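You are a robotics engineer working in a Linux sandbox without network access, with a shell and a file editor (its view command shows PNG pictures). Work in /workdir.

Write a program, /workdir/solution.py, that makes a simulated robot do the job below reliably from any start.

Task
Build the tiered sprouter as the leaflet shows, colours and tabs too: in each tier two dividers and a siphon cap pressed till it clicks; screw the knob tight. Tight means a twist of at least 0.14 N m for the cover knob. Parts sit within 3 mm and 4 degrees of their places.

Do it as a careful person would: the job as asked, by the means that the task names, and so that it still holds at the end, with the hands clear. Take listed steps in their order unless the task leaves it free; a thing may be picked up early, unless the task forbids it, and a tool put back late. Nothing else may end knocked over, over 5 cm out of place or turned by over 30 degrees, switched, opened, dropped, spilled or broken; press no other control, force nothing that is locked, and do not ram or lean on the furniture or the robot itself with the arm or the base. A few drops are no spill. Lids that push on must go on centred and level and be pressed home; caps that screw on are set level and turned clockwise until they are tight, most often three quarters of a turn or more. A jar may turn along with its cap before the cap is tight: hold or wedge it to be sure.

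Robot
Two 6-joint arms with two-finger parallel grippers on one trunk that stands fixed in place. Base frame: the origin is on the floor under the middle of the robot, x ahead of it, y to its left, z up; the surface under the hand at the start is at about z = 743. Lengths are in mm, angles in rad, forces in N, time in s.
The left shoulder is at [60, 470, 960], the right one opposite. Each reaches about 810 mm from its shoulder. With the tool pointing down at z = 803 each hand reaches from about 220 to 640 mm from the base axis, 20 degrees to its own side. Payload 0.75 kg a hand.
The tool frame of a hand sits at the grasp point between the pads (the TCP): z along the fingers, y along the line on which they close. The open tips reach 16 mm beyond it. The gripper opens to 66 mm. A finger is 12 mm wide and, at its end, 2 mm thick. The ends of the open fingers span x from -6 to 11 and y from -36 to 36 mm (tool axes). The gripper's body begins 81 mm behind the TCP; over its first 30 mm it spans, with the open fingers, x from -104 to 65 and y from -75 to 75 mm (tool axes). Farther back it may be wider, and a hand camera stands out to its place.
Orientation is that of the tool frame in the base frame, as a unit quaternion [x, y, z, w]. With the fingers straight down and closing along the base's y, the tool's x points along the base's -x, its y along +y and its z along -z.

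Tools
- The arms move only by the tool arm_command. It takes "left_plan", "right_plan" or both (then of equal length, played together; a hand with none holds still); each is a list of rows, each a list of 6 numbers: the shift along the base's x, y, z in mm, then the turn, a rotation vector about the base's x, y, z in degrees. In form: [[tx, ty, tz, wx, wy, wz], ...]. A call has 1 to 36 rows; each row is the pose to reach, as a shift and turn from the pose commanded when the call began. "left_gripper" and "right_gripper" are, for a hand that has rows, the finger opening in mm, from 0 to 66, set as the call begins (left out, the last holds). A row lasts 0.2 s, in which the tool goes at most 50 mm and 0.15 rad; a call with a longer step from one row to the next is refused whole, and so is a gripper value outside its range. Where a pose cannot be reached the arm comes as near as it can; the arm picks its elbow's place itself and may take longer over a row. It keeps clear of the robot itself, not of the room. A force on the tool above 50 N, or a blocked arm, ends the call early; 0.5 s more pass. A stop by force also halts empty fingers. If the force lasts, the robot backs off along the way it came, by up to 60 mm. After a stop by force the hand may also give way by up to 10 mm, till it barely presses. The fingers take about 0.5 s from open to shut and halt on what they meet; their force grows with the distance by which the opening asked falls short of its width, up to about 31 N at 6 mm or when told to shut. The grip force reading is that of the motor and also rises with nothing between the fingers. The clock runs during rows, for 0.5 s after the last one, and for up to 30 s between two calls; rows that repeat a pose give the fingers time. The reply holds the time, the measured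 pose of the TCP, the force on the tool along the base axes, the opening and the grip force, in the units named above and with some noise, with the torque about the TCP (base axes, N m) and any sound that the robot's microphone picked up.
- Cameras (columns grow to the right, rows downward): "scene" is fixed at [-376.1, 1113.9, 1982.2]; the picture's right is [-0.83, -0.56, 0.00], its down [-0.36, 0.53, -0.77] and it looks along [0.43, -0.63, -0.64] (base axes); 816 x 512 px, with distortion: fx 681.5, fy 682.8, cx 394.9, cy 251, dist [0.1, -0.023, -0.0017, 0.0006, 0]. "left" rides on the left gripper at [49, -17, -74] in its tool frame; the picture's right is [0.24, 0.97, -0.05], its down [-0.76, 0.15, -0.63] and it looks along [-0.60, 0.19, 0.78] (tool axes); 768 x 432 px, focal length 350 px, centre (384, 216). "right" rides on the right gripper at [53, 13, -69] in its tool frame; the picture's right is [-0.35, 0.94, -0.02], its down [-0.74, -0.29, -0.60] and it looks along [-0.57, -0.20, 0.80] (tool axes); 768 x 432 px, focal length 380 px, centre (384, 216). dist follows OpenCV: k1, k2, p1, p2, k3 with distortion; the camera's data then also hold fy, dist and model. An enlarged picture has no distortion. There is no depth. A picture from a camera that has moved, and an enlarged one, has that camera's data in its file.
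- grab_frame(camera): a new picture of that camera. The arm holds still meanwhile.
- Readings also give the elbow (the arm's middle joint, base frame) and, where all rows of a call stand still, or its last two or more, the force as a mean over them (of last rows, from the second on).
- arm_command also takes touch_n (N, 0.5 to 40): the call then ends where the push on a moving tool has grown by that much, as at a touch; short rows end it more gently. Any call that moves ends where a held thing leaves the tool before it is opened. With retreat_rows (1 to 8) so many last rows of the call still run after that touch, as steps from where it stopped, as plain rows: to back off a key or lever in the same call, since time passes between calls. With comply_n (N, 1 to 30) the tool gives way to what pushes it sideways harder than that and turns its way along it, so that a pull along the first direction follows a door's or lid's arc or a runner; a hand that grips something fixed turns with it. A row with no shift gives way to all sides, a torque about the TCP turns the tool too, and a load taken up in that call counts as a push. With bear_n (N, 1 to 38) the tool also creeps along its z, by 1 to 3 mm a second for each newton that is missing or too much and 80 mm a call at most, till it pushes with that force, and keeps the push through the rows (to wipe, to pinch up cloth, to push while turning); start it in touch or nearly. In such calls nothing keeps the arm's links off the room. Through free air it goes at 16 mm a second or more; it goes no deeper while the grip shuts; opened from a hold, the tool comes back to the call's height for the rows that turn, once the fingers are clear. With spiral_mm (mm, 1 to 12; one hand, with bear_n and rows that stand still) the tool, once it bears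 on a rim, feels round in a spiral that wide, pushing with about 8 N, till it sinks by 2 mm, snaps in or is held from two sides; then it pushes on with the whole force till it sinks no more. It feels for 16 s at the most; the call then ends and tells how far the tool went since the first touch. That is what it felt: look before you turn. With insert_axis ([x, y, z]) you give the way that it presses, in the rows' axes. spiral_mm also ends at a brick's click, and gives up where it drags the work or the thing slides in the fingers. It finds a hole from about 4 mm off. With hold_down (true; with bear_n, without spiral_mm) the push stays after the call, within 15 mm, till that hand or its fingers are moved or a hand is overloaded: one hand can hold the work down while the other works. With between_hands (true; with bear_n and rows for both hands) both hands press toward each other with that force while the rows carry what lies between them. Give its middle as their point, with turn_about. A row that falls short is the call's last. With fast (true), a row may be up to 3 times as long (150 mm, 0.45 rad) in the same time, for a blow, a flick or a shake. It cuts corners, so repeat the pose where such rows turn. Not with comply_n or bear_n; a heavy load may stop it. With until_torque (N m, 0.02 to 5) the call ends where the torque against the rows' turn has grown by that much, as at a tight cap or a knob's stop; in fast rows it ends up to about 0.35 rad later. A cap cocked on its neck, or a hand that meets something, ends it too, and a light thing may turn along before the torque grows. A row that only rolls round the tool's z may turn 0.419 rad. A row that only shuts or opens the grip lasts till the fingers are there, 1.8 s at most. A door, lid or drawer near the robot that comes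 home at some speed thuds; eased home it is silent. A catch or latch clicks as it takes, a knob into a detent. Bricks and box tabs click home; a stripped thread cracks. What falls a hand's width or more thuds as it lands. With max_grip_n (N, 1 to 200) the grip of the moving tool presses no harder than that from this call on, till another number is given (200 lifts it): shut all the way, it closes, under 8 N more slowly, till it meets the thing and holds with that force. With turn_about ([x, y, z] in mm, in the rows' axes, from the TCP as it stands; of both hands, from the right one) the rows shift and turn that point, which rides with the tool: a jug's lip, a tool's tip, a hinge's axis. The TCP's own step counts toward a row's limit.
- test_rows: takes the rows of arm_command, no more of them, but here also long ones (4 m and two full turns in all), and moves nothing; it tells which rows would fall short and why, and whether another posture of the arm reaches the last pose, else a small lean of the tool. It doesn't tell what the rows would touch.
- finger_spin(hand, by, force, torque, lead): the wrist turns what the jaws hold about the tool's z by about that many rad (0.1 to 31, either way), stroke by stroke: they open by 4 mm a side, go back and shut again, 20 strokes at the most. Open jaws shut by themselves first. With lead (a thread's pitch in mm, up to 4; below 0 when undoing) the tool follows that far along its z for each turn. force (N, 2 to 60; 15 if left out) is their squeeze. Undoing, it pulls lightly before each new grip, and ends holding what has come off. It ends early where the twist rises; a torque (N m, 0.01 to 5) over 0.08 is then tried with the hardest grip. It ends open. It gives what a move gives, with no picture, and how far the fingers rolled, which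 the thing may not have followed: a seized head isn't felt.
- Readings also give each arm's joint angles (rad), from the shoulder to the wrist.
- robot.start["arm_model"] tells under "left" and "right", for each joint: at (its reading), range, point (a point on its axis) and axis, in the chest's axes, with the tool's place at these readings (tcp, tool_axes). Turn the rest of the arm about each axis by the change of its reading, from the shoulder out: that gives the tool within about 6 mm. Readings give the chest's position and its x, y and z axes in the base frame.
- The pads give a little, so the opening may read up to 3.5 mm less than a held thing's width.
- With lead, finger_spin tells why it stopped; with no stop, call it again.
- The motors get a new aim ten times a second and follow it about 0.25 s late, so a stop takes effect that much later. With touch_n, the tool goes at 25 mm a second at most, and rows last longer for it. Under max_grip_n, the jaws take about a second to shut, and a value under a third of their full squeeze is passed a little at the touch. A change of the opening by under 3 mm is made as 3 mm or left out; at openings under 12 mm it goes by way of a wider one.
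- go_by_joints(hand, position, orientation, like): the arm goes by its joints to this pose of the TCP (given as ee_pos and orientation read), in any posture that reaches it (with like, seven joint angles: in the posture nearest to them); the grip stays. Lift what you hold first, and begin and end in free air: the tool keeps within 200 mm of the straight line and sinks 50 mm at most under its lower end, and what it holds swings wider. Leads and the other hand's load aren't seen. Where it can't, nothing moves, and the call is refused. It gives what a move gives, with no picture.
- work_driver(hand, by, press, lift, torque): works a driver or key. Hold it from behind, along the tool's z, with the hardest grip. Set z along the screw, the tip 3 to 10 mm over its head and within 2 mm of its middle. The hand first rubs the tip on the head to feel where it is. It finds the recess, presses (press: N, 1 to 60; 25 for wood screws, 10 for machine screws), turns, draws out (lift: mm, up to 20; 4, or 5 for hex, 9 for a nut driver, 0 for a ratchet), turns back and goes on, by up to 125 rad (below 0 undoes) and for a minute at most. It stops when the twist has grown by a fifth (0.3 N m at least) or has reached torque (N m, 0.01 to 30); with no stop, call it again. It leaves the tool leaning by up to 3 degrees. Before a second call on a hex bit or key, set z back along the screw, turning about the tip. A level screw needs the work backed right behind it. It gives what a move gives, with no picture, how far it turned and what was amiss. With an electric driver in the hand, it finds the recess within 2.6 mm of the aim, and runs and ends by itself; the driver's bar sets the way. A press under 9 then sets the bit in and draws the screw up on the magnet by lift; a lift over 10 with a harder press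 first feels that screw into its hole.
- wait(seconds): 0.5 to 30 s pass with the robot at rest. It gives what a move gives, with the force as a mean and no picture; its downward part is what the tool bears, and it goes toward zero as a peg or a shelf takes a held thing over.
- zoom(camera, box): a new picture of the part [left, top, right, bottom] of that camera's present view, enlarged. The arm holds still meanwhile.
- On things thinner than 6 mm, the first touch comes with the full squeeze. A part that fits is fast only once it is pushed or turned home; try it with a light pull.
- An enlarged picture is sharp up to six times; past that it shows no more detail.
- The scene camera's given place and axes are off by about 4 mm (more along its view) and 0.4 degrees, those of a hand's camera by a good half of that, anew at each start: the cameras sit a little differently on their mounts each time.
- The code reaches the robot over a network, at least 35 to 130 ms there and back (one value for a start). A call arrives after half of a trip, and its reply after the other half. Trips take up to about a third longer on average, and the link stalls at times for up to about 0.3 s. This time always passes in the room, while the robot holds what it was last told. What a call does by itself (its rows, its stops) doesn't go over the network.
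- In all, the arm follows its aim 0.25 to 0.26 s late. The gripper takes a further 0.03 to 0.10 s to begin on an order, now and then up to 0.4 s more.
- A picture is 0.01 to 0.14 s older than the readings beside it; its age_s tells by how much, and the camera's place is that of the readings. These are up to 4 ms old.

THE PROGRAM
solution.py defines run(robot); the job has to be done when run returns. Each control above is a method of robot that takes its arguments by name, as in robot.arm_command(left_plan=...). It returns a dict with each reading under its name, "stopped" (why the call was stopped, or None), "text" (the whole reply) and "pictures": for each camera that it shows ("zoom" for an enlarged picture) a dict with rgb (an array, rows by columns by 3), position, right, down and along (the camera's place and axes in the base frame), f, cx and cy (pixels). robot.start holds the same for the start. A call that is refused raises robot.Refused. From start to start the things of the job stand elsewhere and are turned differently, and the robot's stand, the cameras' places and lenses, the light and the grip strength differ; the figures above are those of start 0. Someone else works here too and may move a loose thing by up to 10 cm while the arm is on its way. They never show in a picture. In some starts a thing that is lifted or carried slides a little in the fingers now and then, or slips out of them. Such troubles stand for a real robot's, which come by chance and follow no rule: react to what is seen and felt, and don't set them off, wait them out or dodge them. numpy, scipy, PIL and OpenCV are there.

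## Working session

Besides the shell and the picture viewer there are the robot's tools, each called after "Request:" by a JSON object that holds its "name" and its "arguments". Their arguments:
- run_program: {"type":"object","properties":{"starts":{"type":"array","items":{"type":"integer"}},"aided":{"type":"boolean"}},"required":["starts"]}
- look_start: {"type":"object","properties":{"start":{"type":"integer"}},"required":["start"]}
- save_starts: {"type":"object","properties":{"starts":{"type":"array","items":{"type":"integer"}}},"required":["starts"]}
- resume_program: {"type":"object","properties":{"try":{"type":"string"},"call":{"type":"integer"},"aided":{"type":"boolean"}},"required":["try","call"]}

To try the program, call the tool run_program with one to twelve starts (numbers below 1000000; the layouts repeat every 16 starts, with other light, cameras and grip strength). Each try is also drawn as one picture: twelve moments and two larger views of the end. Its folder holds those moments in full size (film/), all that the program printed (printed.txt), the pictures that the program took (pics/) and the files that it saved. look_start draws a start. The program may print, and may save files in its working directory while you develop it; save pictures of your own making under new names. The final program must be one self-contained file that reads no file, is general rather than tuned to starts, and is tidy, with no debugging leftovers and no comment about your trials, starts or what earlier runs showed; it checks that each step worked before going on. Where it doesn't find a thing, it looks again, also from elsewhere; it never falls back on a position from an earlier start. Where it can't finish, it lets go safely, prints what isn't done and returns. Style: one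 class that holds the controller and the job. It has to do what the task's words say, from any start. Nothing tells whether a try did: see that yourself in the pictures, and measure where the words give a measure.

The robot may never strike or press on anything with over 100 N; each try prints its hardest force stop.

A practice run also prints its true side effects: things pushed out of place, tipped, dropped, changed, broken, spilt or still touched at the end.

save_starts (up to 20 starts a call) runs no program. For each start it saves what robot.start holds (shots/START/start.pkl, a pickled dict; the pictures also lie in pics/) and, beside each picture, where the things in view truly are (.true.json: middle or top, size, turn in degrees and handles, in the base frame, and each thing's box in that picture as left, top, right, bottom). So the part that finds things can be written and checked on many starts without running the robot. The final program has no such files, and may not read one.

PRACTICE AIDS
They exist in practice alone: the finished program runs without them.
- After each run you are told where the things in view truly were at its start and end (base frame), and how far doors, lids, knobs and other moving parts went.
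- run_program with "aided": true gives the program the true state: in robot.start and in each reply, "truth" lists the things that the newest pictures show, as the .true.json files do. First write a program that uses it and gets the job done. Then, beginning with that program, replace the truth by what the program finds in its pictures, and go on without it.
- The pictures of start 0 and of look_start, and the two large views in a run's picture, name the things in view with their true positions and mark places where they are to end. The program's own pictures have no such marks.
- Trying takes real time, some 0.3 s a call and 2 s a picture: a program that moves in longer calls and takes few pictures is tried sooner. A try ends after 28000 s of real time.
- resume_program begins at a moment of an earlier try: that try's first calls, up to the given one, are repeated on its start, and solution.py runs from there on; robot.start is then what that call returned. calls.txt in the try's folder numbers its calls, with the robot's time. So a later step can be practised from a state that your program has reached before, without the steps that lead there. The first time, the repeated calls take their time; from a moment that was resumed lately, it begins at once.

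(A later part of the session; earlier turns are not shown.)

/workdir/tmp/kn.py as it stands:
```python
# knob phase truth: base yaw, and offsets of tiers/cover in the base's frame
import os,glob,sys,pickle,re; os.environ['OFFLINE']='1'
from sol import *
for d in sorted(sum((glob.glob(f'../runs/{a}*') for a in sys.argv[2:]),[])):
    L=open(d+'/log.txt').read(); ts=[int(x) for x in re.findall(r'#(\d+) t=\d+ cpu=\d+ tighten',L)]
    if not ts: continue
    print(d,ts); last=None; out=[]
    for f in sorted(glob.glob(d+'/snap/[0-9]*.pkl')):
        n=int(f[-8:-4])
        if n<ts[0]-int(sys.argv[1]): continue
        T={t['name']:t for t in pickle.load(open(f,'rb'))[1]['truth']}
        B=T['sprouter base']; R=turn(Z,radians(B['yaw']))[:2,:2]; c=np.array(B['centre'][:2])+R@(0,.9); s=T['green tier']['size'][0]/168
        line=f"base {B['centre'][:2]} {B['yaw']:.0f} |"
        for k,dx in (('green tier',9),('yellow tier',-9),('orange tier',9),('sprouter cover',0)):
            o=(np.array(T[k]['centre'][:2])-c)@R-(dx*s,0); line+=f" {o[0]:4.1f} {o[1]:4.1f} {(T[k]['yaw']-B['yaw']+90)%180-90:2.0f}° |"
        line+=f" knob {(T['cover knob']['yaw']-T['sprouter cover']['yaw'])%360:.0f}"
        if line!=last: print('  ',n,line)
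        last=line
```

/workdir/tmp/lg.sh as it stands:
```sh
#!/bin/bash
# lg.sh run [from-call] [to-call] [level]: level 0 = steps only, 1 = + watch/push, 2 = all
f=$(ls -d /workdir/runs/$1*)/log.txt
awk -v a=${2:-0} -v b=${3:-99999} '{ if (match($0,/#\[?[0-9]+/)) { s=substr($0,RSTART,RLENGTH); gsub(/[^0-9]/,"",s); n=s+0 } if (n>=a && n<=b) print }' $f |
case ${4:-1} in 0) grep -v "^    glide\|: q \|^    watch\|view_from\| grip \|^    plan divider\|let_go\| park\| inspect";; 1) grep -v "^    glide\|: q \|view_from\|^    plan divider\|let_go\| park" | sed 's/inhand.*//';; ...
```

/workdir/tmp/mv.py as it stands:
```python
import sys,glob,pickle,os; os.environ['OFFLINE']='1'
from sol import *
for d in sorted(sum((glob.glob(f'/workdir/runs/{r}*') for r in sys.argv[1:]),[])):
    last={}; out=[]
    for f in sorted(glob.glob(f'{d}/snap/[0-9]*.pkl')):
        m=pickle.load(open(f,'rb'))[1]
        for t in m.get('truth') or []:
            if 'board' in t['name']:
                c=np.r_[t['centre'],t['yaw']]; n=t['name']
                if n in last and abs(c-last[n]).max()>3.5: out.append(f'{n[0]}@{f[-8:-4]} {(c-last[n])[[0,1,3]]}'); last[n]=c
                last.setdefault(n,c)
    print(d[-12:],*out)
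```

Request:
{"name": "run_program", "arguments": {"starts": [151,152,153,154,155,156,157,158,159,160,161,166], "aided": true}}

```text
start 151: the program ran to its end; ended at 1252 s after 839 calls; force stops 0; side effects: none; picture: runs/060_start151/film.png
truly, at the start (base frame, mm): sprouter base middle [520.0, -28.0, 764.0], turned 52.0 degrees; green tier middle [540.0, -303.0, 771.0], turned -90.0 degrees; bed divider middle [365.0, -421.0, 763.0], turned 101.0 degrees; bed divider middle [371.0, -464.0, 763.0], turned 97.0 degrees; yellow tier middle [377.0, -291.0, 771.0], turned 82.0 degrees; bed divider middle [371.0, -499.0, 763.0], turned 97.0 degrees; bed divider middle [529.0, -409.0, 763.0], turned 93.0 degrees; orange tier middle [626.0, 177.0, 772.0], turned 93.0 degrees; bed divider middle [544.0, -455.0, 763.0], turned 86.0 degrees; bed divider middle [524.0, -500.0, 763.0], turned -73.0 degrees; sprouter cover middle [476.0, 174.0, 767.0], turned -80.0 degrees; siphon cap middle [718.0, 301.0, 751.0], turned 46.0 degrees; siphon cap middle [611.0, 362.0, 760.0], turned -66.0 degrees; siphon cap middle [447.0, 307.0, 760.0], turned -99.0 degrees; cover knob middle [400.0, 420.0, 753.0], turned 76.0 degrees; divider board middle [462.0, -359.0, 753.0], turned -94.0 degrees
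truly, at the end (base frame, mm): sprouter base middle [393.0, -45.0, 764.0], turned 91.0 degrees; green tier middle [392.0, -35.0, 800.0], turned 91.0 degrees; yellow tier middle [393.0, -53.0, 834.0], turned -89.0 degrees; orange tier middle [393.0, -34.0, 868.0], turned 91.0 degrees; sprouter cover middle [393.0, -43.0, 898.0], turned -89.0 degrees; cover knob middle [393.0, -43.0, 913.0], turned 151.0 degrees; divider board middle [462.0, -359.0, 753.0], turned -94.0 degrees; siphon board middle [541.0, 239.0, 747.0], turned -90.0 degrees
The sprouter is built and its knob is tight.

start 152: the program ran to its end; ended at 1476 s after 991 calls; force stops 0; side effects: none; picture: runs/060_start152/film.png
truly, at the start (base frame, mm): sprouter base middle [509.0, 31.0, 763.0], turned 21.0 degrees; green tier middle [526.0, 322.0, 770.0], turned 98.0 degrees; bed divider middle [373.0, -322.0, 762.0], turned 94.0 degrees; bed divider middle [376.0, -358.0, 762.0], turned 109.0 degrees; yellow tier middle [516.0, -154.0, 771.0], turned 97.0 degrees; bed divider middle [366.0, -392.0, 762.0], turned 99.0 degrees; bed divider middle [495.0, -319.0, 762.0], turned -74.0 degrees; orange tier middle [362.0, -185.0, 771.0], turned 92.0 degrees; bed divider middle [510.0, -356.0, 762.0], turned 116.0 degrees; bed divider middle [513.0, -380.0, 762.0], turned 121.0 degrees; sprouter cover middle [393.0, 288.0, 765.0], turned 99.0 degrees; siphon cap middle [606.0, 294.0, 758.0], turned -28.0 degrees; siphon cap middle [616.0, 489.0, 750.0], turned -48.0 degrees; siphon cap middle [313.0, 307.0, 758.0], turned 77.0 degrees; cover knob middle [314.0, 396.0, 759.0], turned 161.0 degrees; divider board middle [442.0, -249.0, 751.0], turned -86.0 degrees
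truly, at the end (base frame, mm): sprouter base middle [376.0, 52.0, 763.0], turned -50.0 degrees; green tier middle [383.0, 46.0, 800.0], turned -50.0 degrees; yellow tier middle [371.0, 60.0, 835.0], turned 129.0 degrees; orange tier middle [383.0, 45.0, 870.0], turned -52.0 degrees; sprouter cover middle [377.0, 53.0, 901.0], turned 128.0 degrees; cover knob middle [377.0, 53.0, 916.0], turned 57.0 degrees; siphon board middle [446.0, 348.0, 745.0], turned -83.0 degrees; divider board middle [443.0, -249.0, 751.0], turned -86.0 degrees
The sprouter is built and its knob is tight.

start 153: the program ran to its end; ended at 1318 s after 878 calls; force stops 0; side effects: none; picture: runs/060_start153/film.png
truly, at the start (base frame, mm): sprouter base middle [386.0, 9.0, 762.0], turned 64.0 degrees; green tier middle [491.0, 258.0, 769.0], turned 108.0 degrees; bed divider middle [411.0, -346.0, 761.0], turned 98.0 degrees; bed divider middle [430.0, -373.0, 761.0], turned 108.0 degrees; yellow tier middle [402.0, -201.0, 769.0], turned 101.0 degrees; bed divider middle [405.0, -419.0, 761.0], turned -58.0 degrees; bed divider middle [549.0, -302.0, 761.0], turned 88.0 degrees; orange tier middle [342.0, 240.0, 769.0], turned -81.0 degrees; bed divider middle [562.0, -347.0, 761.0], turned 92.0 degrees; bed divider middle [555.0, -387.0, 761.0], turned -92.0 degrees; sprouter cover middle [533.0, -167.0, 765.0], turned 97.0 degrees; siphon cap middle [587.0, 399.0, 749.0], turned -65.0 degrees; siphon cap middle [500.0, 407.0, 756.0], turned -51.0 degrees; siphon cap middle [290.0, 344.0, 756.0], turned -80.0 degrees; cover knob middle [310.0, 389.0, 758.0], turned -14.0 degrees; divider board middle [476.0, -269.0, 750.0], turned -82.0 degrees
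truly, at the end (base frame, mm): sprouter base middle [350.0, 26.0, 762.0], turned -17.0 degrees; green tier middle [359.0, 24.0, 798.0], turned -17.0 degrees; yellow tier middle [341.0, 30.0, 833.0], turned 162.0 degrees; orange tier middle [359.0, 24.0, 869.0], turned -19.0 degrees; sprouter cover middle [350.0, 27.0, 899.0], turned 161.0 degrees; cover knob middle [350.0, 27.0, 915.0], turned 173.0 degrees; siphon board middle [423.0, 289.0, 744.0], turned -85.0 degrees; divider board middle [476.0, -269.0, 750.0], turned -82.0 degrees
The sprouter is built and its knob is tight.

start 154: the program ran to its end; ended at 1353 s after 862 calls; force stops 0; side effects: none; picture: runs/060_start154/film.png
truly, at the start (base frame, mm): sprouter base middle [360.0, -60.0, 763.0], turned -111.0 degrees; green tier middle [413.0, 170.0, 769.0], turned -99.0 degrees; bed divider middle [303.0, -415.0, 762.0], turned 84.0 degrees; bed divider middle [299.0, -451.0, 762.0], turned 84.0 degrees; yellow tier middle [549.0, 137.0, 769.0], turned -104.0 degrees; bed divider middle [299.0, -492.0, 762.0], turned 66.0 degrees; bed divider middle [472.0, -419.0, 762.0], turned 86.0 degrees; orange tier middle [454.0, -289.0, 770.0], turned -102.0 degrees; bed divider middle [467.0, -459.0, 762.0], turned 88.0 degrees; bed divider middle [433.0, -483.0, 762.0], turned 81.0 degrees; sprouter cover middle [316.0, -280.0, 765.0], turned 84.0 degrees; siphon cap middle [668.0, 230.0, 749.0], turned -24.0 degrees; siphon cap middle [590.0, 326.0, 757.0], turned -75.0 degrees; siphon cap middle [412.0, 349.0, 757.0], turned -152.0 degrees; cover knob middle [384.0, 337.0, 759.0], turned -55.0 degrees; divider board middle [384.0, -355.0, 751.0], turned -96.0 degrees
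truly, at the end (base frame, mm): sprouter base middle [336.0, -22.0, 763.0], turned -105.0 degrees; green tier middle [335.0, -31.0, 799.0], turned -105.0 degrees; yellow tier middle [340.0, -13.0, 834.0], turned 74.0 degrees; orange tier middle [334.0, -31.0, 869.0], turned -106.0 degrees; sprouter cover middle [337.0, -22.0, 900.0], turned 73.0 degrees; cover knob middle [337.0, -22.0, 915.0], turned 80.0 degrees; divider board middle [384.0, -355.0, 751.0], turned -96.0 degrees; siphon board middle [489.0, 209.0, 745.0], turned -100.0 degrees
The sprouter is built and its knob is tight.

start 155: the program ran to its end; ended at 1310 s after 846 calls; force stops 0; side effects: none; picture: runs/060_start155/film.png
truly, at the start (base frame, mm): sprouter base middle [401.0, 53.0, 765.0], turned 72.0 degrees; green tier middle [484.0, 267.0, 773.0], turned -90.0 degrees; bed divider middle [334.0, -354.0, 764.0], turned 78.0 degrees; bed divider middle [357.0, -405.0, 764.0], turned -110.0 degrees; yellow tier middle [501.0, -263.0, 772.0], turned -81.0 degrees; bed divider middle [357.0, -438.0, 764.0], turned 89.0 degrees; bed divider middle [497.0, -372.0, 764.0], turned 103.0 degrees; orange tier middle [373.0, -263.0, 772.0], turned -83.0 degrees; bed divider middle [475.0, -417.0, 764.0], turned 108.0 degrees; bed divider middle [516.0, -433.0, 764.0], turned 96.0 degrees; sprouter cover middle [345.0, 266.0, 768.0], turned 89.0 degrees; siphon cap middle [609.0, 308.0, 753.0], turned -32.0 degrees; siphon cap middle [485.0, 447.0, 761.0], turned -102.0 degrees; siphon cap middle [352.0, 424.0, 761.0], turned -85.0 degrees; cover knob middle [292.0, 391.0, 763.0], turned 69.0 degrees; divider board middle [428.0, -309.0, 754.0], turned -91.0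 degrees
truly, at the end (base frame, mm): sprouter base middle [338.0, 37.0, 765.0], turned 136.0 degrees; green tier middle [331.0, 43.0, 799.0], turned 135.0 degrees; yellow tier middle [343.0, 31.0, 832.0], turned -46.0 degrees; orange tier middle [331.0, 43.0, 865.0], turned 134.0 degrees; sprouter cover middle [337.0, 37.0, 893.0], turned 133.0 degrees; cover knob middle [337.0, 37.0, 908.0], turned 104.0 degrees; siphon board middle [413.0, 326.0, 749.0], turned -89.0 degrees; divider board middle [428.0, -309.0, 754.0], turned -91.0 degrees
The sprouter is built and its knob is tight.

start 156: the program ran to its end; ended at 1171 s after 802 calls; force stops 0; side effects: none; picture: runs/060_start156/film.png
truly, at the start (base frame, mm): sprouter base middle [378.0, 8.0, 753.0], turned 100.0 degrees; green tier middle [314.0, -238.0, 760.0], turned 100.0 degrees; bed divider middle [328.0, -353.0, 752.0], turned 91.0 degrees; bed divider middle [339.0, -374.0, 752.0], turned 94.0 degrees; yellow tier middle [453.0, 233.0, 760.0], turned -99.0 degrees; bed divider middle [319.0, -421.0, 752.0], turned 111.0 degrees; bed divider middle [460.0, -328.0, 752.0], turned 53.0 degrees; orange tier middle [477.0, -217.0, 760.0], turned -87.0 degrees; bed divider middle [468.0, -385.0, 752.0], turned 91.0 degrees; bed divider middle [469.0, -419.0, 752.0], turned -89.0 degrees; sprouter cover middle [301.0, 251.0, 756.0], turned 83.0 degrees; siphon cap middle [512.0, 343.0, 749.0], turned -109.0 degrees; siphon cap middle [449.0, 399.0, 749.0], turned 47.0 degrees; siphon cap middle [342.0, 345.0, 749.0], turned 142.0 degrees; cover knob middle [271.0, 360.0, 750.0], turned -126.0 degrees; divider board middle [397.0, -289.0, 742.0], turned -89.0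 degrees
truly, at the end (base frame, mm): sprouter base middle [306.0, 17.0, 753.0], turned 103.0 degrees; green tier middle [303.0, 25.0, 787.0], turned 102.0 degrees; yellow tier middle [307.0, 8.0, 820.0], turned -78.0 degrees; orange tier middle [304.0, 25.0, 853.0], turned 101.0 degrees; sprouter cover middle [305.0, 16.0, 881.0], turned 100.0 degrees; cover knob middle [305.0, 16.0, 896.0], turned 100.0 degrees; siphon board middle [386.0, 285.0, 737.0], turned -96.0 degrees; divider board middle [397.0, -289.0, 742.0], turned -89.0 degrees
The sprouter is built and its knob is tight.

start 157: the program ran to its end; ended at 1307 s after 890 calls; force stops 0; side effects: none; picture: runs/060_start157/film.png
truly, at the start (base frame, mm): sprouter base middle [445.0, -65.0, 759.0], turned -22.0 degrees; green tier middle [486.0, -264.0, 766.0], turned -79.0 degrees; bed divider middle [350.0, -395.0, 758.0], turned 86.0 degrees; bed divider middle [348.0, -425.0, 758.0], turned 93.0 degrees; yellow tier middle [520.0, 150.0, 767.0], turned 83.0 degrees; bed divider middle [313.0, -455.0, 758.0], turned 92.0 degrees; bed divider middle [464.0, -397.0, 758.0], turned 96.0 degrees; orange tier middle [353.0, -283.0, 766.0], turned 89.0 degrees; bed divider middle [489.0, -427.0, 758.0], turned 82.0 degrees; bed divider middle [451.0, -484.0, 758.0], turned 99.0 degrees; sprouter cover middle [364.0, 189.0, 762.0], turned 74.0 degrees; siphon cap middle [588.0, 313.0, 755.0], turned -179.0 degrees; siphon cap middle [553.0, 365.0, 755.0], turned 80.0 degrees; siphon cap middle [348.0, 381.0, 755.0], turned 63.0 degrees; cover knob middle [401.0, 392.0, 757.0], turned 21.0 degrees; divider board middle [411.0, -345.0, 748.0], turned -94.0 degrees
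truly, at the end (base frame, mm): sprouter base middle [335.0, -12.0, 759.0], turned -15.0 degrees; green tier middle [343.0, -13.0, 792.0], turned -15.0 degrees; yellow tier middle [326.0, -9.0, 825.0], turned 165.0 degrees; orange tier middle [343.0, -14.0, 857.0], turned -16.0 degrees; sprouter cover middle [334.0, -11.0, 885.0], turned -16.0 degrees; cover knob middle [334.0, -11.0, 900.0], turned 12.0 degrees; divider board middle [411.0, -345.0, 748.0], turned -94.0 degrees; siphon board middle [463.0, 224.0, 743.0], turned -98.0 degrees
The sprouter is built and its knob is tight.

start 158: the program ran to its end; ended at 1329 s after 866 calls; force stops 0; side effects: none; picture: runs/060_start158/film.png
truly, at the start (base frame, mm): sprouter base middle [373.0, 69.0, 757.0], turned -57.0 degrees; green tier middle [274.0, 279.0, 764.0], turned 100.0 degrees; bed divider middle [401.0, -258.0, 756.0], turned -78.0 degrees; bed divider middle [406.0, -328.0, 756.0], turned 93.0 degrees; yellow tier middle [533.0, -153.0, 764.0], turned -85.0 degrees; bed divider middle [416.0, -350.0, 756.0], turned 98.0 degrees; bed divider middle [567.0, -250.0, 756.0], turned 98.0 degrees; orange tier middle [394.0, -150.0, 764.0], turned 101.0 degrees; bed divider middle [562.0, -289.0, 756.0], turned 99.0 degrees; bed divider middle [559.0, -311.0, 756.0], turned 97.0 degrees; sprouter cover middle [428.0, 306.0, 759.0], turned -35.0 degrees; siphon cap middle [453.0, 484.0, 752.0], turned -29.0 degrees; siphon cap middle [329.0, 477.0, 752.0], turned 161.0 degrees; siphon cap middle [235.0, 412.0, 752.0], turned -106.0 degrees; cover knob middle [235.0, 476.0, 753.0], turned 96.0 degrees; divider board middle [468.0, -211.0, 746.0], turned -82.0 degrees
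truly, at the end (base frame, mm): sprouter base middle [330.0, 45.0, 757.0], turned -66.0 degrees; green tier middle [334.0, 38.0, 791.0], turned -66.0 degrees; yellow tier middle [327.0, 54.0, 824.0], turned 113.0 degrees; orange tier middle [334.0, 38.0, 857.0], turned -68.0 degrees; sprouter cover middle [331.0, 46.0, 886.0], turned -68.0 degrees; cover knob middle [331.0, 46.0, 900.0], turned 102.0 degrees; siphon board middle [342.0, 349.0, 740.0], turned -80.0 degrees; divider board middle [468.0, -211.0, 746.0], turned -82.0 degrees
The sprouter is built and its knob is tight.

start 159: the program ran to its end; ended at 1696 s after 1126 calls; force stops 0; side effects: none; picture: runs/060_start159/film.png
truly, at the start (base frame, mm): sprouter base middle [430.0, -25.0, 766.0], turned -44.0 degrees; green tier middle [339.0, 199.0, 774.0], turned -80.0 degrees; bed divider middle [388.0, -421.0, 765.0], turned 101.0 degrees; bed divider middle [389.0, -445.0, 765.0], turned -84.0 degrees; yellow tier middle [481.0, 247.0, 774.0], turned 114.0 degrees; bed divider middle [402.0, -478.0, 765.0], turned 107.0 degrees; bed divider middle [533.0, -394.0, 765.0], turned 96.0 degrees; orange tier middle [527.0, -263.0, 773.0], turned -92.0 degrees; bed divider middle [537.0, -430.0, 765.0], turned -68.0 degrees; bed divider middle [540.0, -466.0, 765.0], turned 96.0 degrees; sprouter cover middle [371.0, -274.0, 769.0], turned -172.0 degrees; siphon cap middle [564.0, 361.0, 753.0], turned -102.0 degrees; siphon cap middle [482.0, 416.0, 761.0], turned 174.0 degrees; siphon cap middle [383.0, 354.0, 761.0], turned 84.0 degrees; cover knob middle [257.0, 341.0, 763.0], turned -51.0 degrees; divider board middle [452.0, -335.0, 754.0], turned -84.0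 degrees
truly, at the end (base frame, mm): sprouter base middle [311.0, -7.0, 766.0], turned -6.0 degrees; green tier middle [321.0, -7.0, 802.0], turned -6.0 degrees; yellow tier middle [302.0, -5.0, 837.0], turned 173.0 degrees; orange tier middle [320.0, -7.0, 872.0], turned -7.0 degrees; sprouter cover middle [311.0, -6.0, 903.0], turned 172.0 degrees; cover knob middle [311.0, -6.0, 918.0], turned -113.0 degrees; divider board middle [452.0, -335.0, 754.0], turned -84.0 degrees; siphon board middle [405.0, 257.0, 749.0], turned -75.0 degrees
The sprouter is built and its knob is tight.

start 160: the program ran to its end; ended at 1198 s after 823 calls; force stops 0; side effects: none; picture: runs/060_start160/film.png
truly, at the start (base frame, mm): sprouter base middle [462.0, 69.0, 765.0], turned 125.0 degrees; green tier middle [489.0, 279.0, 772.0], turned 101.0 degrees; bed divider middle [414.0, -337.0, 764.0], turned 106.0 degrees; bed divider middle [419.0, -367.0, 764.0], turned 97.0 degrees; yellow tier middle [376.0, -219.0, 772.0], turned 115.0 degrees; bed divider middle [417.0, -414.0, 764.0], turned 99.0 degrees; bed divider middle [555.0, -330.0, 764.0], turned 98.0 degrees; orange tier middle [534.0, -190.0, 772.0], turned -73.0 degrees; bed divider middle [554.0, -377.0, 764.0], turned 105.0 degrees; bed divider middle [570.0, -402.0, 764.0], turned 101.0 degrees; sprouter cover middle [358.0, 253.0, 767.0], turned -78.0 degrees; siphon cap middle [483.0, 399.0, 760.0], turned -14.0 degrees; siphon cap middle [481.0, 463.0, 760.0], turned 129.0 degrees; siphon cap middle [340.0, 431.0, 760.0], turned -74.0 degrees; cover knob middle [285.0, 352.0, 761.0], turned -162.0 degrees; divider board middle [467.0, -269.0, 753.0], turned -81.0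 degrees
truly, at the end (base frame, mm): sprouter base middle [347.0, 38.0, 765.0], turned 148.0 degrees; green tier middle [339.0, 42.0, 800.0], turned 148.0 degrees; yellow tier middle [354.0, 32.0, 834.0], turned -33.0 degrees; orange tier middle [339.0, 42.0, 868.0], turned 146.0 degrees; sprouter cover middle [347.0, 37.0, 897.0], turned -34.0 degrees; cover knob middle [347.0, 37.0, 912.0], turned -167.0 degrees; siphon board middle [414.0, 314.0, 748.0], turned -79.0 degrees; divider board middle [467.0, -270.0, 753.0], turned -81.0 degrees
The sprouter is built and its knob is tight.

start 161: the program ran to its end; ended at 1388 s after 923 calls; force stops 0; side effects: none; picture: runs/060_start161/film.png
truly, at the start (base frame, mm): sprouter base middle [415.0, -53.0, 753.0], turned 83.0 degrees; green tier middle [520.0, -262.0, 761.0], turned -85.0 degrees; bed divider middle [350.0, -413.0, 752.0], turned 71.0 degrees; bed divider middle [343.0, -463.0, 752.0], turned -95.0 degrees; yellow tier middle [370.0, -260.0, 761.0], turned 99.0 degrees; bed divider middle [350.0, -488.0, 752.0], turned 90.0 degrees; bed divider middle [493.0, -406.0, 752.0], turned 81.0 degrees; orange tier middle [365.0, 166.0, 760.0], turned 81.0 degrees; bed divider middle [526.0, -433.0, 752.0], turned 87.0 degrees; bed divider middle [523.0, -475.0, 752.0], turned 93.0 degrees; sprouter cover middle [507.0, 146.0, 755.0], turned -89.0 degrees; siphon cap middle [591.0, 253.0, 747.0], turned -144.0 degrees; siphon cap middle [563.0, 370.0, 739.0], turned -150.0 degrees; siphon cap middle [305.0, 371.0, 739.0], turned 170.0 degrees; cover knob middle [420.0, 372.0, 749.0], turned -33.0 degrees; divider board middle [428.0, -344.0, 741.0], turned -90.0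 degrees
truly, at the end (base frame, mm): sprouter base middle [333.0, -20.0, 753.0], turned 162.0 degrees; green tier middle [324.0, -18.0, 791.0], turned 162.0 degrees; yellow tier middle [342.0, -24.0, 827.0], turned -19.0 degrees; orange tier middle [324.0, -18.0, 864.0], turned 161.0 degrees; sprouter cover middle [332.0, -21.0, 896.0], turned 160.0 degrees; cover knob middle [332.0, -21.0, 912.0], turned 29.0 degrees; divider board middle [428.0, -344.0, 741.0], turned -90.0 degrees; siphon board middle [449.0, 212.0, 735.0], turned -98.0 degrees
The sprouter is built and its knob is tight.

start 166: the program ran to its end; ended at 1369 s after 860 calls; force stops 0; side effects: none; picture: runs/060_start166/film.png
truly, at the start (base frame, mm): sprouter base middle [445.0, -31.0, 763.0], turned -75.0 degrees; green tier middle [582.0, -211.0, 771.0], turned 104.0 degrees; bed divider middle [427.0, -395.0, 762.0], turned 116.0 degrees; bed divider middle [447.0, -422.0, 762.0], turned 99.0 degrees; yellow tier middle [333.0, 130.0, 770.0], turned -67.0 degrees; bed divider middle [438.0, -465.0, 762.0], turned -60.0 degrees; bed divider middle [606.0, -340.0, 762.0], turned -67.0 degrees; orange tier middle [466.0, 209.0, 770.0], turned 114.0 degrees; bed divider middle [601.0, -399.0, 762.0], turned 99.0 degrees; bed divider middle [623.0, -426.0, 762.0], turned 100.0 degrees; sprouter cover middle [433.0, -246.0, 766.0], turned 90.0 degrees; siphon cap middle [464.0, 350.0, 757.0], turned -88.0 degrees; siphon cap middle [459.0, 415.0, 757.0], turned -12.0 degrees; siphon cap middle [301.0, 397.0, 749.0], turned -22.0 degrees; cover knob middle [330.0, 362.0, 759.0], turned -147.0 degrees; siphon board middle [383.0, 234.0, 745.0], turned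 -72.0 degrees
truly, at the end (base frame, mm): sprouter base middle [347.0, -37.0, 763.0], turned -166.0 degrees; green tier middle [338.0, -41.0, 801.0], turned -166.0 degrees; yellow tier middle [358.0, -36.0, 838.0], turned 13.0 degrees; orange tier middle [339.0, -41.0, 874.0], turned -167.0 degrees; sprouter cover middle [348.0, -39.0, 906.0], turned -168.0 degrees; cover knob middle [348.0, -39.0, 922.0], turned 60.0 degrees; siphon board middle [383.0, 234.0, 745.0], turned -72.0 degrees; divider board middle [508.0, -304.0, 751.0], turned -81.0 degrees
The sprouter is built and its knob is tight.
```

```bash
cd /workdir; python3 tmp/su.py 060 | cut -c1-420; cd tmp; python3 mv.py 060 | grep @; for s in 151 152 153 154 155 156 157 158 159 160 161 166; do python3 kn.py 45 060_start$s | tail -1; done
```

```text
060/151 60 Bps |90 Tp:. |121 Dp:.:. |158 Dp:.:. |199 Crpsp:.~ |251 Tp:.~ |285 Dp:.:. |324 Dp:.~:.~ |367 Crpsrpsp:.~ |430 Tp:.~ |463 Dp:.~:. |502 Dp:.:. |549 Crpsrpsp!:. |611 Vp:.~ |645 Kp:.ooooooot END 839 1252.5
060/152 56 BpL?p!!s |97 Tp:.~ |129 Dp:.~:.~ |173 Dp:.:.~ |221 Crpsrpsp:. |295 Tp:. |327 Dp:.:. |376 Dp:.:. |415 Crpsrpsp:. |480 Tp!:.~ |516 DpsXp:.~:. |587 Drpsp:.:. |642 Crpsrpsp:. |706 VpL?p:. |747 Kp:.k.oooooootot END 991 1476.3
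060/153 50 Bps |81 Tp:.~~.~ |126 Dp:.:. |167 Dp:.~:. |209 CrpsL?p:.~ |270 Tp:. |305 Dp:.:. |343 Dp:.:. |385 Crpsrpsp:.~ |459 Tp:. |486 Dp:.:. |529 Dp!:.:. |572 Crpsrps!p!:.~ |643 Vp:.~ |674 Kp:.oooooooot END 878 1318.2
060/154 58 Bps |88 Tp:. |123 Dp:.~:.~ |165 Dp:.:. |204 Crpsrpsp:. |275 Tp:.~ |308 Dp:.~~:. |353 Dp:.:.~ |397 Crpsrpsp:. |464 Tp:. |491 Dp:.:. |528 Dp:.:.~ |571 Crpsrpsp:.~ |635 Vp:.~ |670 Kp:.ooooooot END 862 1353.3
060/155 50 Bps |83 Tp:. |110 Dp:.~:.~ |154 Dp:.:. |199 Crpsp:. |252 Tp:. |286 Dp:.~:. |334 Dp:.:. |373 Crpsp:. |427 Tp:. |461 Dp:.~:. |503 Dp:.:. |544 Crpsp:. |590 Vp:.~ |621 Kp:.oooooooot END 846 1310.3
060/156 50 Bps |82 Tp:. |113 Dp:.:.~ |155 Dp:.~:. |195 Crpsp:.~ |249 Tp:.~ |284 Dp:.:. |325 Dp:.:. |363 Crpsp:.~ |407 Tp:.~ |438 Dp:.:. |477 Dp:.:. |516 Crpsrpsp:. |580 Vp:.~ |612 Kp:.oooooot END 802 1170.6
060/157 46 Bps |76 Tp:. |111 Dp:.:. |160 Dp:.:. |201 Crpsp:. |255 Tp:. |291 Dp:.~:.~ |338 Dp:.:.~ |383 Crpsp:. |432 Tp:. |466 Dp:.~:. |514 Dp:.:.~ |563 Crpsrpsp:.~ |632 Vp:. |667 Kp:.ooooooot END 890 1307.1
060/158 54 Bps |84 Tp:. |118 Dp:.:. |160 Dp:.~:.~ |206 Crpsp:. |257 Tp:. |291 Dp:.:. |336 Dp:.~~.:. |388 Crpsrpsp:. |450 Tp:. |479 Dp:.:. |528 Dp:.~:. |573 Crpsrpsp:. |635 Vp:. |666 Kp:.ooooooot END 866 1328.5
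060/159 52 Bps |83 Tp:.~~.!sXp:.~ |172 Dp:.:. |205 Dp:.:.~ |255 Crpsp:.~P# |338 Tp#L?!p:. |392 Dp:.:. |436 Dp:.~:. |481 Crpsp:.P |552 Tp:. |582 Dp:.~:. |622 Dp:.~:. |658 Crpsrpsp:.P |743 Vp:.~~.~~ |786 Kp:.k.k.k.k.k.k.oooooooot END 1126 1696.2
060/160 42 Bps |75 Tp:. |105 Dp:.:. |147 Dp:.:. |183 Crpsp:. |240 Tp:. |266 Dp:.~:. |306 DpL?p:.~:.~ |349 Crpsp:.~ |398 Tp:.~ |429 Dp:.:.~ |472 Dp:.:. |509 Crpsrpsp:. |574 Vp#!LX?p:. |621 Kp:.ooooooot END 823 1197.8
060/161 44 BpsL? |81 Tp#!LX?!p:. |140 Dp:.:. |176 Dp:.:. |218 Crpsrpsp:. |295 Tp:. |323 Dp:.~:.~ |365 Dp:.~:. |408 Crpsrpsp:. |476 Tp:.~ |508 Dp:.:.~ |555 Dp:.:. |593 Crpsrpsp:.~P# |681 Vp:. |714 Kp:.ooooooot END 923 1387.7
060/166 50 Bps |81 Tp:. |117 Dp:.~:. |159 Dp:.~:. |200 Crpsp:.~ |255 TpL?p:. |299 Dp:.~:.~ |341 Dp:.~:. |378 Crpsp:.~ |430 Tp:.~~ |464 Dp:.:.~ |504 Dp:.:. |540 Crpsrpsp:. |611 Vp:. |642 Kp:.k.ooooooot END 860 1369.0
   829 base [393.0, -45.0] 91 |  0.9 -0.1  0° |  1.1 -0.8  0° |  1.9 -1.1  0° |  2.0 -0.9  0° | knob 240
   985 base [376.0, 52.0] -50 | -0.2  0.6  0° | -0.0  0.4 -1° |  0.5 -0.0 -2° | -0.1  0.5 -2° | knob 289
   872 base [350.0, 26.0] -17 | -0.1 -0.2  0° | -0.5  0.3 -1° | -0.1 -0.2 -2° | -0.3  0.1 -2° | knob 12
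   856 base [336.0, -22.0] -105 | -0.4  0.5  0° | -0.4  0.6 -1° | -0.1 -0.5 -1° | -0.3  0.1 -2° | knob 7
   840 base [338.0, 37.0] 136 |  0.5 -0.4 -1° |  0.9 -0.1 -2° |  0.5 -0.4 -2° |  0.7 -0.2 -3° | knob 331
   795 base [306.0, 17.0] 103 | -0.3  0.2 -1° | -0.3  0.2 -1° | -0.5 -0.8 -2° | -0.7  0.3 -3° | knob 0
   884 base [335.0, -12.0] -15 | -0.6  0.2  0° | -0.9 -0.3  0° | -0.3 -0.8 -1° | -1.2 -0.2 -1° | knob 28
   860 base [330.0, 45.0] -66 | -0.7 -0.1  0° | -0.7  0.0 -1° | -0.7 -0.1 -2° | -0.5  0.4 -2° | knob 170
   1120 base [311.0, -7.0] -6 |  0.7  0.1  0° |  0.1  0.1 -1° | -0.3  0.0 -1° | -0.1  0.1 -2° | knob 75
   817 base [347.0, 38.0] 148 | -0.1 -0.1  0° | -0.1  0.5 -1° | -0.1 -0.1 -2° | -0.5 -0.1 -2° | knob 227
   917 base [333.0, -20.0] 162 | -0.5 -0.0  0° | -0.1  0.1 -1° | -0.5 -0.0 -1° |  0.6  0.4 -2° | knob 229
   854 base [347.0, -37.0] -166 |  0.0  0.8  0° | -1.2  0.8 -1° | -1.0  1.0 -1° | -0.5  1.3 -2° | knob 228
```

```bash
cd /workdir && W=160 tmp/lg.sh 060_start159 83 140 2 | grep -v "glide" | head -50; echo; W=160 tmp/lg.sh 060_start159 786 900 2 | grep -v "glide" | cut -c1-150 | head -90
```

```text
  #[83] l base: q 0.76 sc 0.84 sh 0.68 su 1 at [320.  -9. 766.] err [ 3.  -3.4 -0.1] yaw 0.2 tilt 0.1/0
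#83 t=187 add ['green tier'] base [0.0, 0.0, 36.0]
    plan green tier: left cost 1.8 tilts 0 0 w 2.5 goal [320.  -8. 781.] lean 0 yaw 15 cpu 0.0
#83 t=187 park left
#84 t=192 view_from right [319.75, -8.46, 775.11] 310 40 1.06 .
#85 t=196 pick .
  #[87] l green tier: q 0.99 sc 0.83 sh 0.20 su 3 at [342. 195. 773.] err [ 3.3 -3.6 -0.6] yaw 0.4 tilt 0.1/0
  #[91] l green tier: q 0.97 sc 0.60 sh 0.09 su 6 at [342. 195. 773.] err [ 3.  -3.6 -0.8] yaw 0.6 tilt 0.1/0
    #93 grip (0,) w 2.5 N 24.2 F [1.7 0.2 9.6]
#94 t=212 seat . 0
  #[95] r base: q 0.95 sc 0.90 sh 1.00 su 1 at [320.  -9. 765.] err [ 3.  -3.4 -0.6] yaw 0.2 tilt 0.1/0
  #[97, 98] rl green tier: q 0.81 sc 0.60 sh 0.42 su 4 at [328.  -5. 830.] err [ 4.5 -2.8 -0.9] yaw 0.5 tilt 1.0/1
    watch True off [ 0.3  1.  28.9] [-0.9  0.6  0.2] inhand [ 1.  -0.4  0.   1.  -1.2 -0.6]
#98 t=217 thread . 6 1.6
#98 t=217 line_up . 12 [0.0, 0.0, 0.0] False
  #[101, 102] rl green tier: q 0.63 sc 0.61 sh 0.41 su 32 at [328.  -4. 812.] err [ 3.9 -0.6  0.8] yaw 0.5 tilt 2.8/0
  searched  #[101, 102] rl green tier: q 0.71 sc 0.62 sh 0.41 su 4 at [328.  -4. 813.] err [ 3.7 -0.9  2.3] yaw 0.4 tilt 3.8/0
    watch True off [-0.4  4.  12.4] [3.6 0.9 0.2] inhand [ 2.5 -0.2 -3.2  0.3  3.8  0.2]
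  #[105, 106] rl green tier: q 0.56 sc 0.59 sh 0.42 su 31 at [329.  -8. 809.] err [ 3.6 -3.3 -0.1] yaw 1.0 tilt 3.3/3
  searched  #[105, 106] rl green tier: q 0.90 sc 0.65 sh 0.43 su 8 at [328.  -8. 807.] err [ 3.5 -3.3 -1.6] yaw 0.7 tilt 4.4/3
    watch True off [-0.5 -3.5  6.3] [-4.4 -0.1 -0.5] inhand [-0.3  0.2 -2.9 -1.   6.8  0.1]
  #[108, 109] rl green tier: q 0.87 sc 0.64 sh 0.42 su 0 at [329.  -7. 814.] err [ 3.9 -3.  -1.2] yaw 0.3 tilt 0.4/1
    watch True off [ 0.3 -0.9 12.5] [-0.4 -0.1  0. ] inhand [-0.3  0.3 -3.  -1.1  6.6  0.1]
    #112 stir 3: moved [ 2.3  0.2 -0.2] h 4.5 -> 4.4 off [ 1.3 -0.9] F [-9.   0.2  2.9]
    #113 stir 5: moved [ 0.2  1.7 -0.1] h 4.4 -> 4.3 off [1.5 0.7] F [-1.1  0.8  4.6]
  #[114, 115] rl green tier: q 0.61 sc 0.57 sh 0.12 su 16 at [330.  -7. 804.] err [ 3.8 -2.9  1.6] yaw 0.9 tilt 1.6/0
    watch True off [ 0.9 -0.5  2.4] [1.4 0.6 0.7] inhand [ 0.8  0.2 -2.1 -0.9  8.  -0.2]
    #115 past 6 False: h 4.3 top 4.6 -> 4.5 off [1.5 0.7] -> [0.5 0.9]
#115 t=240 line_up . 12 [0.0, 0.0, 0.0] True
  #[117, 118] rl green tier: q 0.66 sc 0.63 sh 0.41 su 13 at [327.  -4. 812.] err [ 3.3 -0.7  2.2] yaw 0.4 tilt 2.5/1
    watch True off [-0.7  3.6 11. ] [2.3 0.9 0.1] inhand [ 3.3  0.2 -2.6 -0.8 10.3 -0.4]
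  #[120, 121] rl green tier: q 0.63 sc 0.62 sh 0.42 su 48 at [328.  -9. 810.] err [ 4.2 -2.2 -0.4] yaw 0.3 tilt 3.8/4
  searched  #[120, 121] rl green tier: q 0.76 sc 0.65 sh 0.43 su 8 at [329.  -9. 808.] err [ 5.  -2.  -2.2] yaw -0.2 tilt 4.9/4
    watch True off [-0.2 -4.6  6.5] [-4.9  0.5 -0.4] inhand [ 0.2  0.2 -1.8 -0.5  6.4  0.3]
  #[123, 124] rl green tier: q 0.72 sc 0.64 sh 0.42 su 35 at [328.  -4. 815.] err [ 4.7 -0.2  0.9] yaw 0.3 tilt 3.6/2
  searched  #[123, 124] rl green tier: q 0.69 sc 0.63 sh 0.40 su 7 at [327.  -4. 816.] err [ 4.2 -0.3  1.8] yaw 0.7 tilt 4.6/2
    watch True off [-0.9  3.8 14.8] [4.5 1.4 0.3] inhand [ 3.2 -0.2 -3.4  0.3  4.3 -0.4]
  #124 line_up FAILED
  #124 thread FAILED
  #126 arm_command: None left hand out of reach, approached as far as the arm can: row 11 (row 11: the arm would meet the robot's body; short by 3.0 mm and 0.0 
    !! lag [ -1. -38. -24.  -3.  26.   6.] [-0.9 -0.9 28.3]
#127 t=256 put_back left
#127 t=256 set_down . [340.0, 204.0, 753.0]
  #[129] l green tier: q 0.18 sc 0.35 sh 0.07 su 7 at [342. 195. 791.] err [ 5.  -2.5  0.1] yaw 0.8 tilt 1.9/4
  searched  #[129] l green tier: q 0.74 sc 0.67 sh 0.06 su 5 at [339. 194. 799.] err [ 2.2 -3.1  7.8] yaw -0.0 tilt 9.3/4
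#131 t=265 let_go . frame 7 [340.0, 204.0, 753.0] [3.0, 3.0, 0.5, 0.0, 0.0, 0.05]
    #133 grip ((22.06285399031578),) w 22.6 N 0.1 F [-0.8  0.6  1.3]
    #135 grip (66.0,) w 66.0 N 0.1 F [-0.2  0.2 -3.4]
  #[136] l green tier: q 0.97 sc 0.83 sh 0.31 su 1 at [342. 194. 773.] err [ 1.8 -3.3 -0.9] yaw 0.0 tilt 0.2/0
  #136 seat FAILED

#786 t=1200 add ['knob'] cover [0.0, 0.0, 21.0]
#786 t=1200 inspect knob
#786 t=1200 view_from left [260.48, 337.12, 760.4] 170 62 -0.59
  #[788] l knob: q 0.87 sc 0.89 sh 1.00 su 0 at [260. 338. 762.] err [ 3.5 -3.4 -1.3] tilt 0.5/0
  #[788] l knob: q 0.87 sc 0.89 sh 1.00 su 0 at [260. 338. 762.] err [ 3.5 -3.4 -1.2] tilt 0.5/0
  #[788] l knob: q 0.58 sc 0.68 sh 1.00 su 6 at [259. 339. 766.] err [ 2.  -1.8  2.6] tilt 121.7/0
  #[788] l knob: q 0.65 sc 0.73 sh 1.00 su 8 at [261. 337. 764.] err [ 3.7 -3.5  0.7] tilt 60.0/0
    plan knob: left cost 1.7 tilts 8 8 w 30.8 goal [311. -10. 908.] lean 0 yaw 61 cpu 0.1
#788 t=1204 view_from right [311.16, -10.29, 870.5] 310 40 1.07 .
#789 t=1209 pick .
  #[791] l knob: q 0.99 sc 0.99 sh 1.00 su 0 at [260. 338. 762.] err [ 3.3 -3.3 -0.8] tilt 0.8/0
  #[793] l knob: q 0.84 sc 0.90 sh 1.00 su 0 at [260. 338. 762.] err [ 3.1 -3.1 -0.8] tilt 0.4/0
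    #796 grip (0,) w 29.8 N 24.3 F [ 1.2 -1.2  0.8]
#797 t=1220 seat . 0
  #[798] r cover: q 0.96 sc 0.98 sh 1.00 su 1 at [310. -11. 902.] err [ 2.4 -3.7 -1.2] yaw -0.1 tilt 0.1/0
  #[800, 801] rl knob: q 0.85 sc 0.90 sh 0.72 su 2 at [309. -10. 948.] err [ 3.3 -3.3 -2. ] tilt 1.8/0
  #[800, 801] rl cover: q 0.97 sc 0.98 sh 0.94 su 2 at [311. -11. 902.] err [ 2.8 -3.6 -1.2] yaw -0.1 tilt 0.1/0
    watch True off [-1.5  0.4 31.1] [ 1.3 -0.6 -0.4] inhand [ 0.1  0.1  0.4 -0.7 -1.3 -0. ]
#801 t=1226 thread . 10 1
#801 t=1226 line_up . 16 [0.0, 0.0, 0.0] False
  #[804, 805] rl knob: q 0.82 sc 0.87 sh 0.72 su 0 at [312. -10. 933.] err [ 2.9 -3.2 -1.8] tilt 0.6/2
  #[804, 805] rl cover: q 0.97 sc 0.98 sh 0.93 su 1 at [311. -11. 902.] err [ 2.7 -3.5 -1.2] yaw -0.1 tilt 0.1/0
    watch True off [ 1.  -0.3 16. ] [-0.2  0.7  0.3] inhand [ 0.2  0.1  0.4 -0.8 -1.1 -0. ]
  #[812, 813] rl knob: q 0.77 sc 0.84 sh 0.72 su 4 at [311. -12. 927.] err [ 3.3 -2.9 -0.7] tilt 2.6/1
  #[812, 813] rl cover: q 0.96 sc 0.98 sh 0.93 su 3 at [311. -11. 902.] err [ 3.1 -3.2 -1.2] yaw -0.2 tilt 0.1/0
    watch True off [-0.3 -1.2 10. ] [-2.1  1.5  0.2] inhand [ 0.7  0.1  0.4 -0.7  1.5 -0.1]
#813 t=1239 knob_caught .
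  #[816, 817] lr cover: q 0.97 sc 0.98 sh 0.93 su 0 at [311. -11. 902.] err [ 3.1 -3.3 -1.1] yaw -0.1 tilt 0.1/0
  #818 knob_caught FAILED
    #818 past 10 False: h 9.3 top 9.3 -> 12.4 off [ 1.9 -0.3] -> [ 2.  -1.1]
#818 t=1244 line_up . 16 [0.0, 0.0, 0.0] True
  #[820, 821] rl knob: q 0.86 sc 0.90 sh 0.72 su 1 at [311. -11. 933.] err [ 3.5 -3.  -1.3] tilt 1.5/1
  #[820, 821] rl cover: q 0.97 sc 0.98 sh 0.92 su 1 at [311. -11. 902.] err [ 3.  -3.3 -1.2] yaw -0.1 tilt 0.1/0
    watch True off [-0.4  0.4 15.6] [ 0.9 -0.9 -0.1] inhand [ 0.3  0.1  0.6 -0.7  0.1 -0. ]
  #[830, 831] rl knob: q 0.73 sc 0.76 sh 0.72 su 15 at [314. -11. 925.] err [ 4.5 -0.7 -3.5] tilt 0.7/0
  #[830, 831] rl cover: q 0.95 sc 0.96 sh 0.94 su 23 at [311. -11. 902.] err [ 3.1 -3.5 -1.1] yaw -0.3 tilt 0.1/0
    watch True off [ 2.1 -0.5  8.7] [ 0.2 -0.8  0.2] inhand [-1.8  0.2  2.4 -0.7 -1.3 -0.1]
#831 t=1258 knob_caught .
  #[834, 835] lr cover: q 0.96 sc 0.98 sh 0.93 su 4 at [311. -12. 902.] err [ 3.1 -3.5 -1.1] yaw -0.2 tilt 0.1/0
  #836 knob_caught FAILED
    #836 past 10 False: h 9.8 top 9.9 -> 8.6 off [2.2 0. ] -> [1.1 1.3]
#836 t=1264 line_up . 16 [0.0, 1.0, 0.0] True
  #[838, 839] rl knob: q 0.78 sc 0.82 sh 0.72 su 4 at [311.  -9. 933.] err [ 4.2 -1.3 -3.4] tilt 1.8/0
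  #[838, 839] rl cover: q 0.94 sc 0.96 sh 0.93 su 12 at [311. -12. 902.] err [ 3.1 -3.6 -1.1] yaw -0.2 tilt 0.1/0
    watch True off [ 0.6  2.  15.6] [ 1.2 -1.4  0.1] inhand [-2.4  0.3  2.8 -1.  -3.  -0.1]
  #[841, 842] rl knob: q 0.78 sc 0.80 sh 0.72 su 1 at [311. -11. 933.] err [ 4.6 -1.2 -3.2] tilt 0.9/2
  #[841, 842] rl cover: q 0.95 sc 0.97 sh 0.93 su 6 at [311. -12. 902.] err [ 3.1 -3.6 -1.1] yaw -0.3 tilt 0.1/0
    watch True off [-0.6  0.5 15.7] [ 0.9 -0.4  0. ] inhand [-2.4  0.4  2.6 -1.2 -3.8 -0.1]
  #[848, 849] rl knob: q 0.75 sc 0.78 sh 0.72 su 3 at [311. -11. 925.] err [ 4.5 -0.9 -3.5] tilt 0.4/2
  #[848, 849] rl cover: q 0.95 sc 0.96 sh 0.93 su 7 at [311. -12. 902.] err [ 3.2 -3.7 -1.1] yaw -0.3 tilt 0.1/0
    watch True off [-0.7  0.7  8.5] [ 0.4 -0.1 -0.2] inhand [-2.4  0.4  2.6 -1.4 -3.6  0.1]
#849 t=1275 knob_caught .
  #[851, 852] lr cover: q 0.96 sc 0.97 sh 0.93 su 4 at [311. -12. 902.] err [ 3.1 -3.9 -0.9] yaw -0.2 tilt 0.1/0
  #853 knob_caught FAILED
    #853 past 10 False: h 8.0 top 8.2 -> 10.4 off [-0.9 -0.7] -> [ 1.1 -1. ]
#853 t=1279 line_up . 16 [0.0, -1.0, 0.0] True
  #[855, 856] rl knob: q 0.82 sc 0.86 sh 0.73 su 6 at [312. -14. 935.] err [ 3.6 -2.6 -2.6] tilt 1.2/3
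  #[855, 856] rl cover: q 0.93 sc 0.97 sh 0.92 su 14 at [311. -12. 902.] err [ 3.1 -3.6 -1.2] yaw -0.2 tilt 0.1/0
    watch True off [-0.5 -2.5 18.5] [-1.5  0.9 -0.6] inhand [-0.1  0.2  1.  -1.3 -1.2  0.4]
  #[859, 860] rl knob: q 0.80 sc 0.85 sh 0.73 su 6 at [311. -13. 935.] err [ 2.6 -4.2 -1.3] tilt 1.5/1
  #[859, 860] rl cover: q 0.96 sc 0.97 sh 0.92 su 4 at [311. -12. 902.] err [ 3.1 -3.7 -1.1] yaw -0.2 tilt 0.1/0
    watch True off [-0.6 -1.2 17.1] [-1.1  0.8 -0.3] inhand [ 0.1  0.2  0.9 -1.1 -0.1  0.5]
  #[864, 865] rl knob: q 0.73 sc 0.75 sh 0.72 su 13 at [313. -12. 926.] err [ 4.9 -1.8 -3.4] tilt 0.8/0
  #[864, 865] rl cover: q 0.95 sc 0.96 sh 0.94 su 13 at [311. -12. 902.] err [ 3.2 -3.7 -1.1] yaw -0.3 tilt 0.1/0
    watch True off [ 1.2 -0.9  8.7] [ 0.9 -0.2 -0.3] inhand [-1.8  0.3  2.3 -1.  -1.6  0.7]
#865 t=1290 knob_caught .
  #[868, 869] lr cover: q 0.96 sc 0.97 sh 0.93 su 3 at [311. -12. 902.] err [ 3.1 -3.7 -1.1] yaw -0.2 tilt 0.1/0
  #870 knob_caught FAILED
    #870 past 10 False: h 9.5 top 9.8 -> 8.8 off [ 2.3 -0.6] -> [0.5 0.8]
#870 t=1295 line_up . 16 [1.0, 0.0, 0.0] True
  #[872, 873] rl knob: q 0.77 sc 0.80 sh 0.72 su 3 at [312. -11. 933.] err [ 4.7 -1.6 -3.3] tilt 1.9/1
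  #[872, 873] rl cover: q 0.94 sc 0.96 sh 0.93 su 10 at [311. -12. 902.] err [ 3.2 -3.8 -1.1] yaw -0.3 tilt 0.1/0
    watch True off [ 0.6  0.9 15.7] [ 1.4 -1.3  0.1] inhand [-2.4  0.3  2.7 -1.2 -3.4  0.6]
  #[875, 876] rl knob: q 0.76 sc 0.79 sh 0.72 su 2 at [312. -10. 933.] err [ 4.4 -1.4 -3.5] tilt 1.2/2
  #[875, 876] rl cover: q 0.94 sc 0.97 sh 0.93 su 5 at [311. -12. 902.] err [ 3.2 -3.8 -1.1] yaw -0.3 tilt 0.1/0
    watch True off [ 1.4  0.9 16.4] [ 0.9 -0.8 -0. ] inhand [-2.5  0.4  2.5 -1.4 -4.6  0.7]
  #[879, 880] rl knob: q 0.71 sc 0.74 sh 0.72 su 3 at [312. -11. 926.] err [ 4.2 -0.9 -3.5] tilt 2.0/3
  #[879, 880] rl cover: q 0.95 sc 0.96 sh 0.94 su 9 at [311. -12. 902.] err [ 3.1 -3.9 -1.1] yaw -0.3 tilt 0.1/0
    watch True off [0.6 0.  8.7] [-1.4  1.3 -0. ] inhand [-2.   0.4  2.6 -1.4 -1.9  0.8]
#880 t=1303 knob_caught .
  #[883, 884] lr cover: q 0.95 sc 0.97 sh 0.93 su 3 at [311. -12. 902.] err [ 3.  -4.  -0.9] yaw -0.2 tilt 0.0/0
  #885 knob_caught FAILED
    #885 past 10 False: h 8.2 top 8.4 -> 10.0 off [-0.2  1. ] -> [0.4 0.1]
#885 t=1309 line_up . 16 [-1.0, 0.0, 0.0] True
  #[887, 888] rl knob: q 0.77 sc 0.80 sh 0.72 su 1 at [310. -13. 932.] err [ 4.2 -1.6 -3.6] tilt 1.1/1
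  #[887, 888] rl cover: q 0.94 sc 0.96 sh 0.93 su 7 at [311. -12. 902.] err [ 3.2 -4.  -1.1] yaw -0.3 tilt 0.1/0
    watch True off [-1.4 -0.6 15.4] [ 0.8 -0.8 -0. ] inhand [-2.4  0.4  2.9 -1.5 -3.2  0.8]
  #[891, 892] rl knob: q 0.76 sc 0.79 sh 0.72 su 2 at [311. -13. 925.] err [ 4.8 -1.6 -3.6] tilt 1.3/2
  #[891, 892] rl cover: q 0.94 sc 0.96 sh 0.94 su 5 at [311. -12. 902.] err [ 3.2 -3.9 -1.1] yaw -0.2 tilt 0.1/0
    watch True off [-0.7 -0.6  8.3] [ 1.2 -0.5 -0.5] inhand [-2.6  0.4  2.8 -1.7 -4.2  1.2]
```

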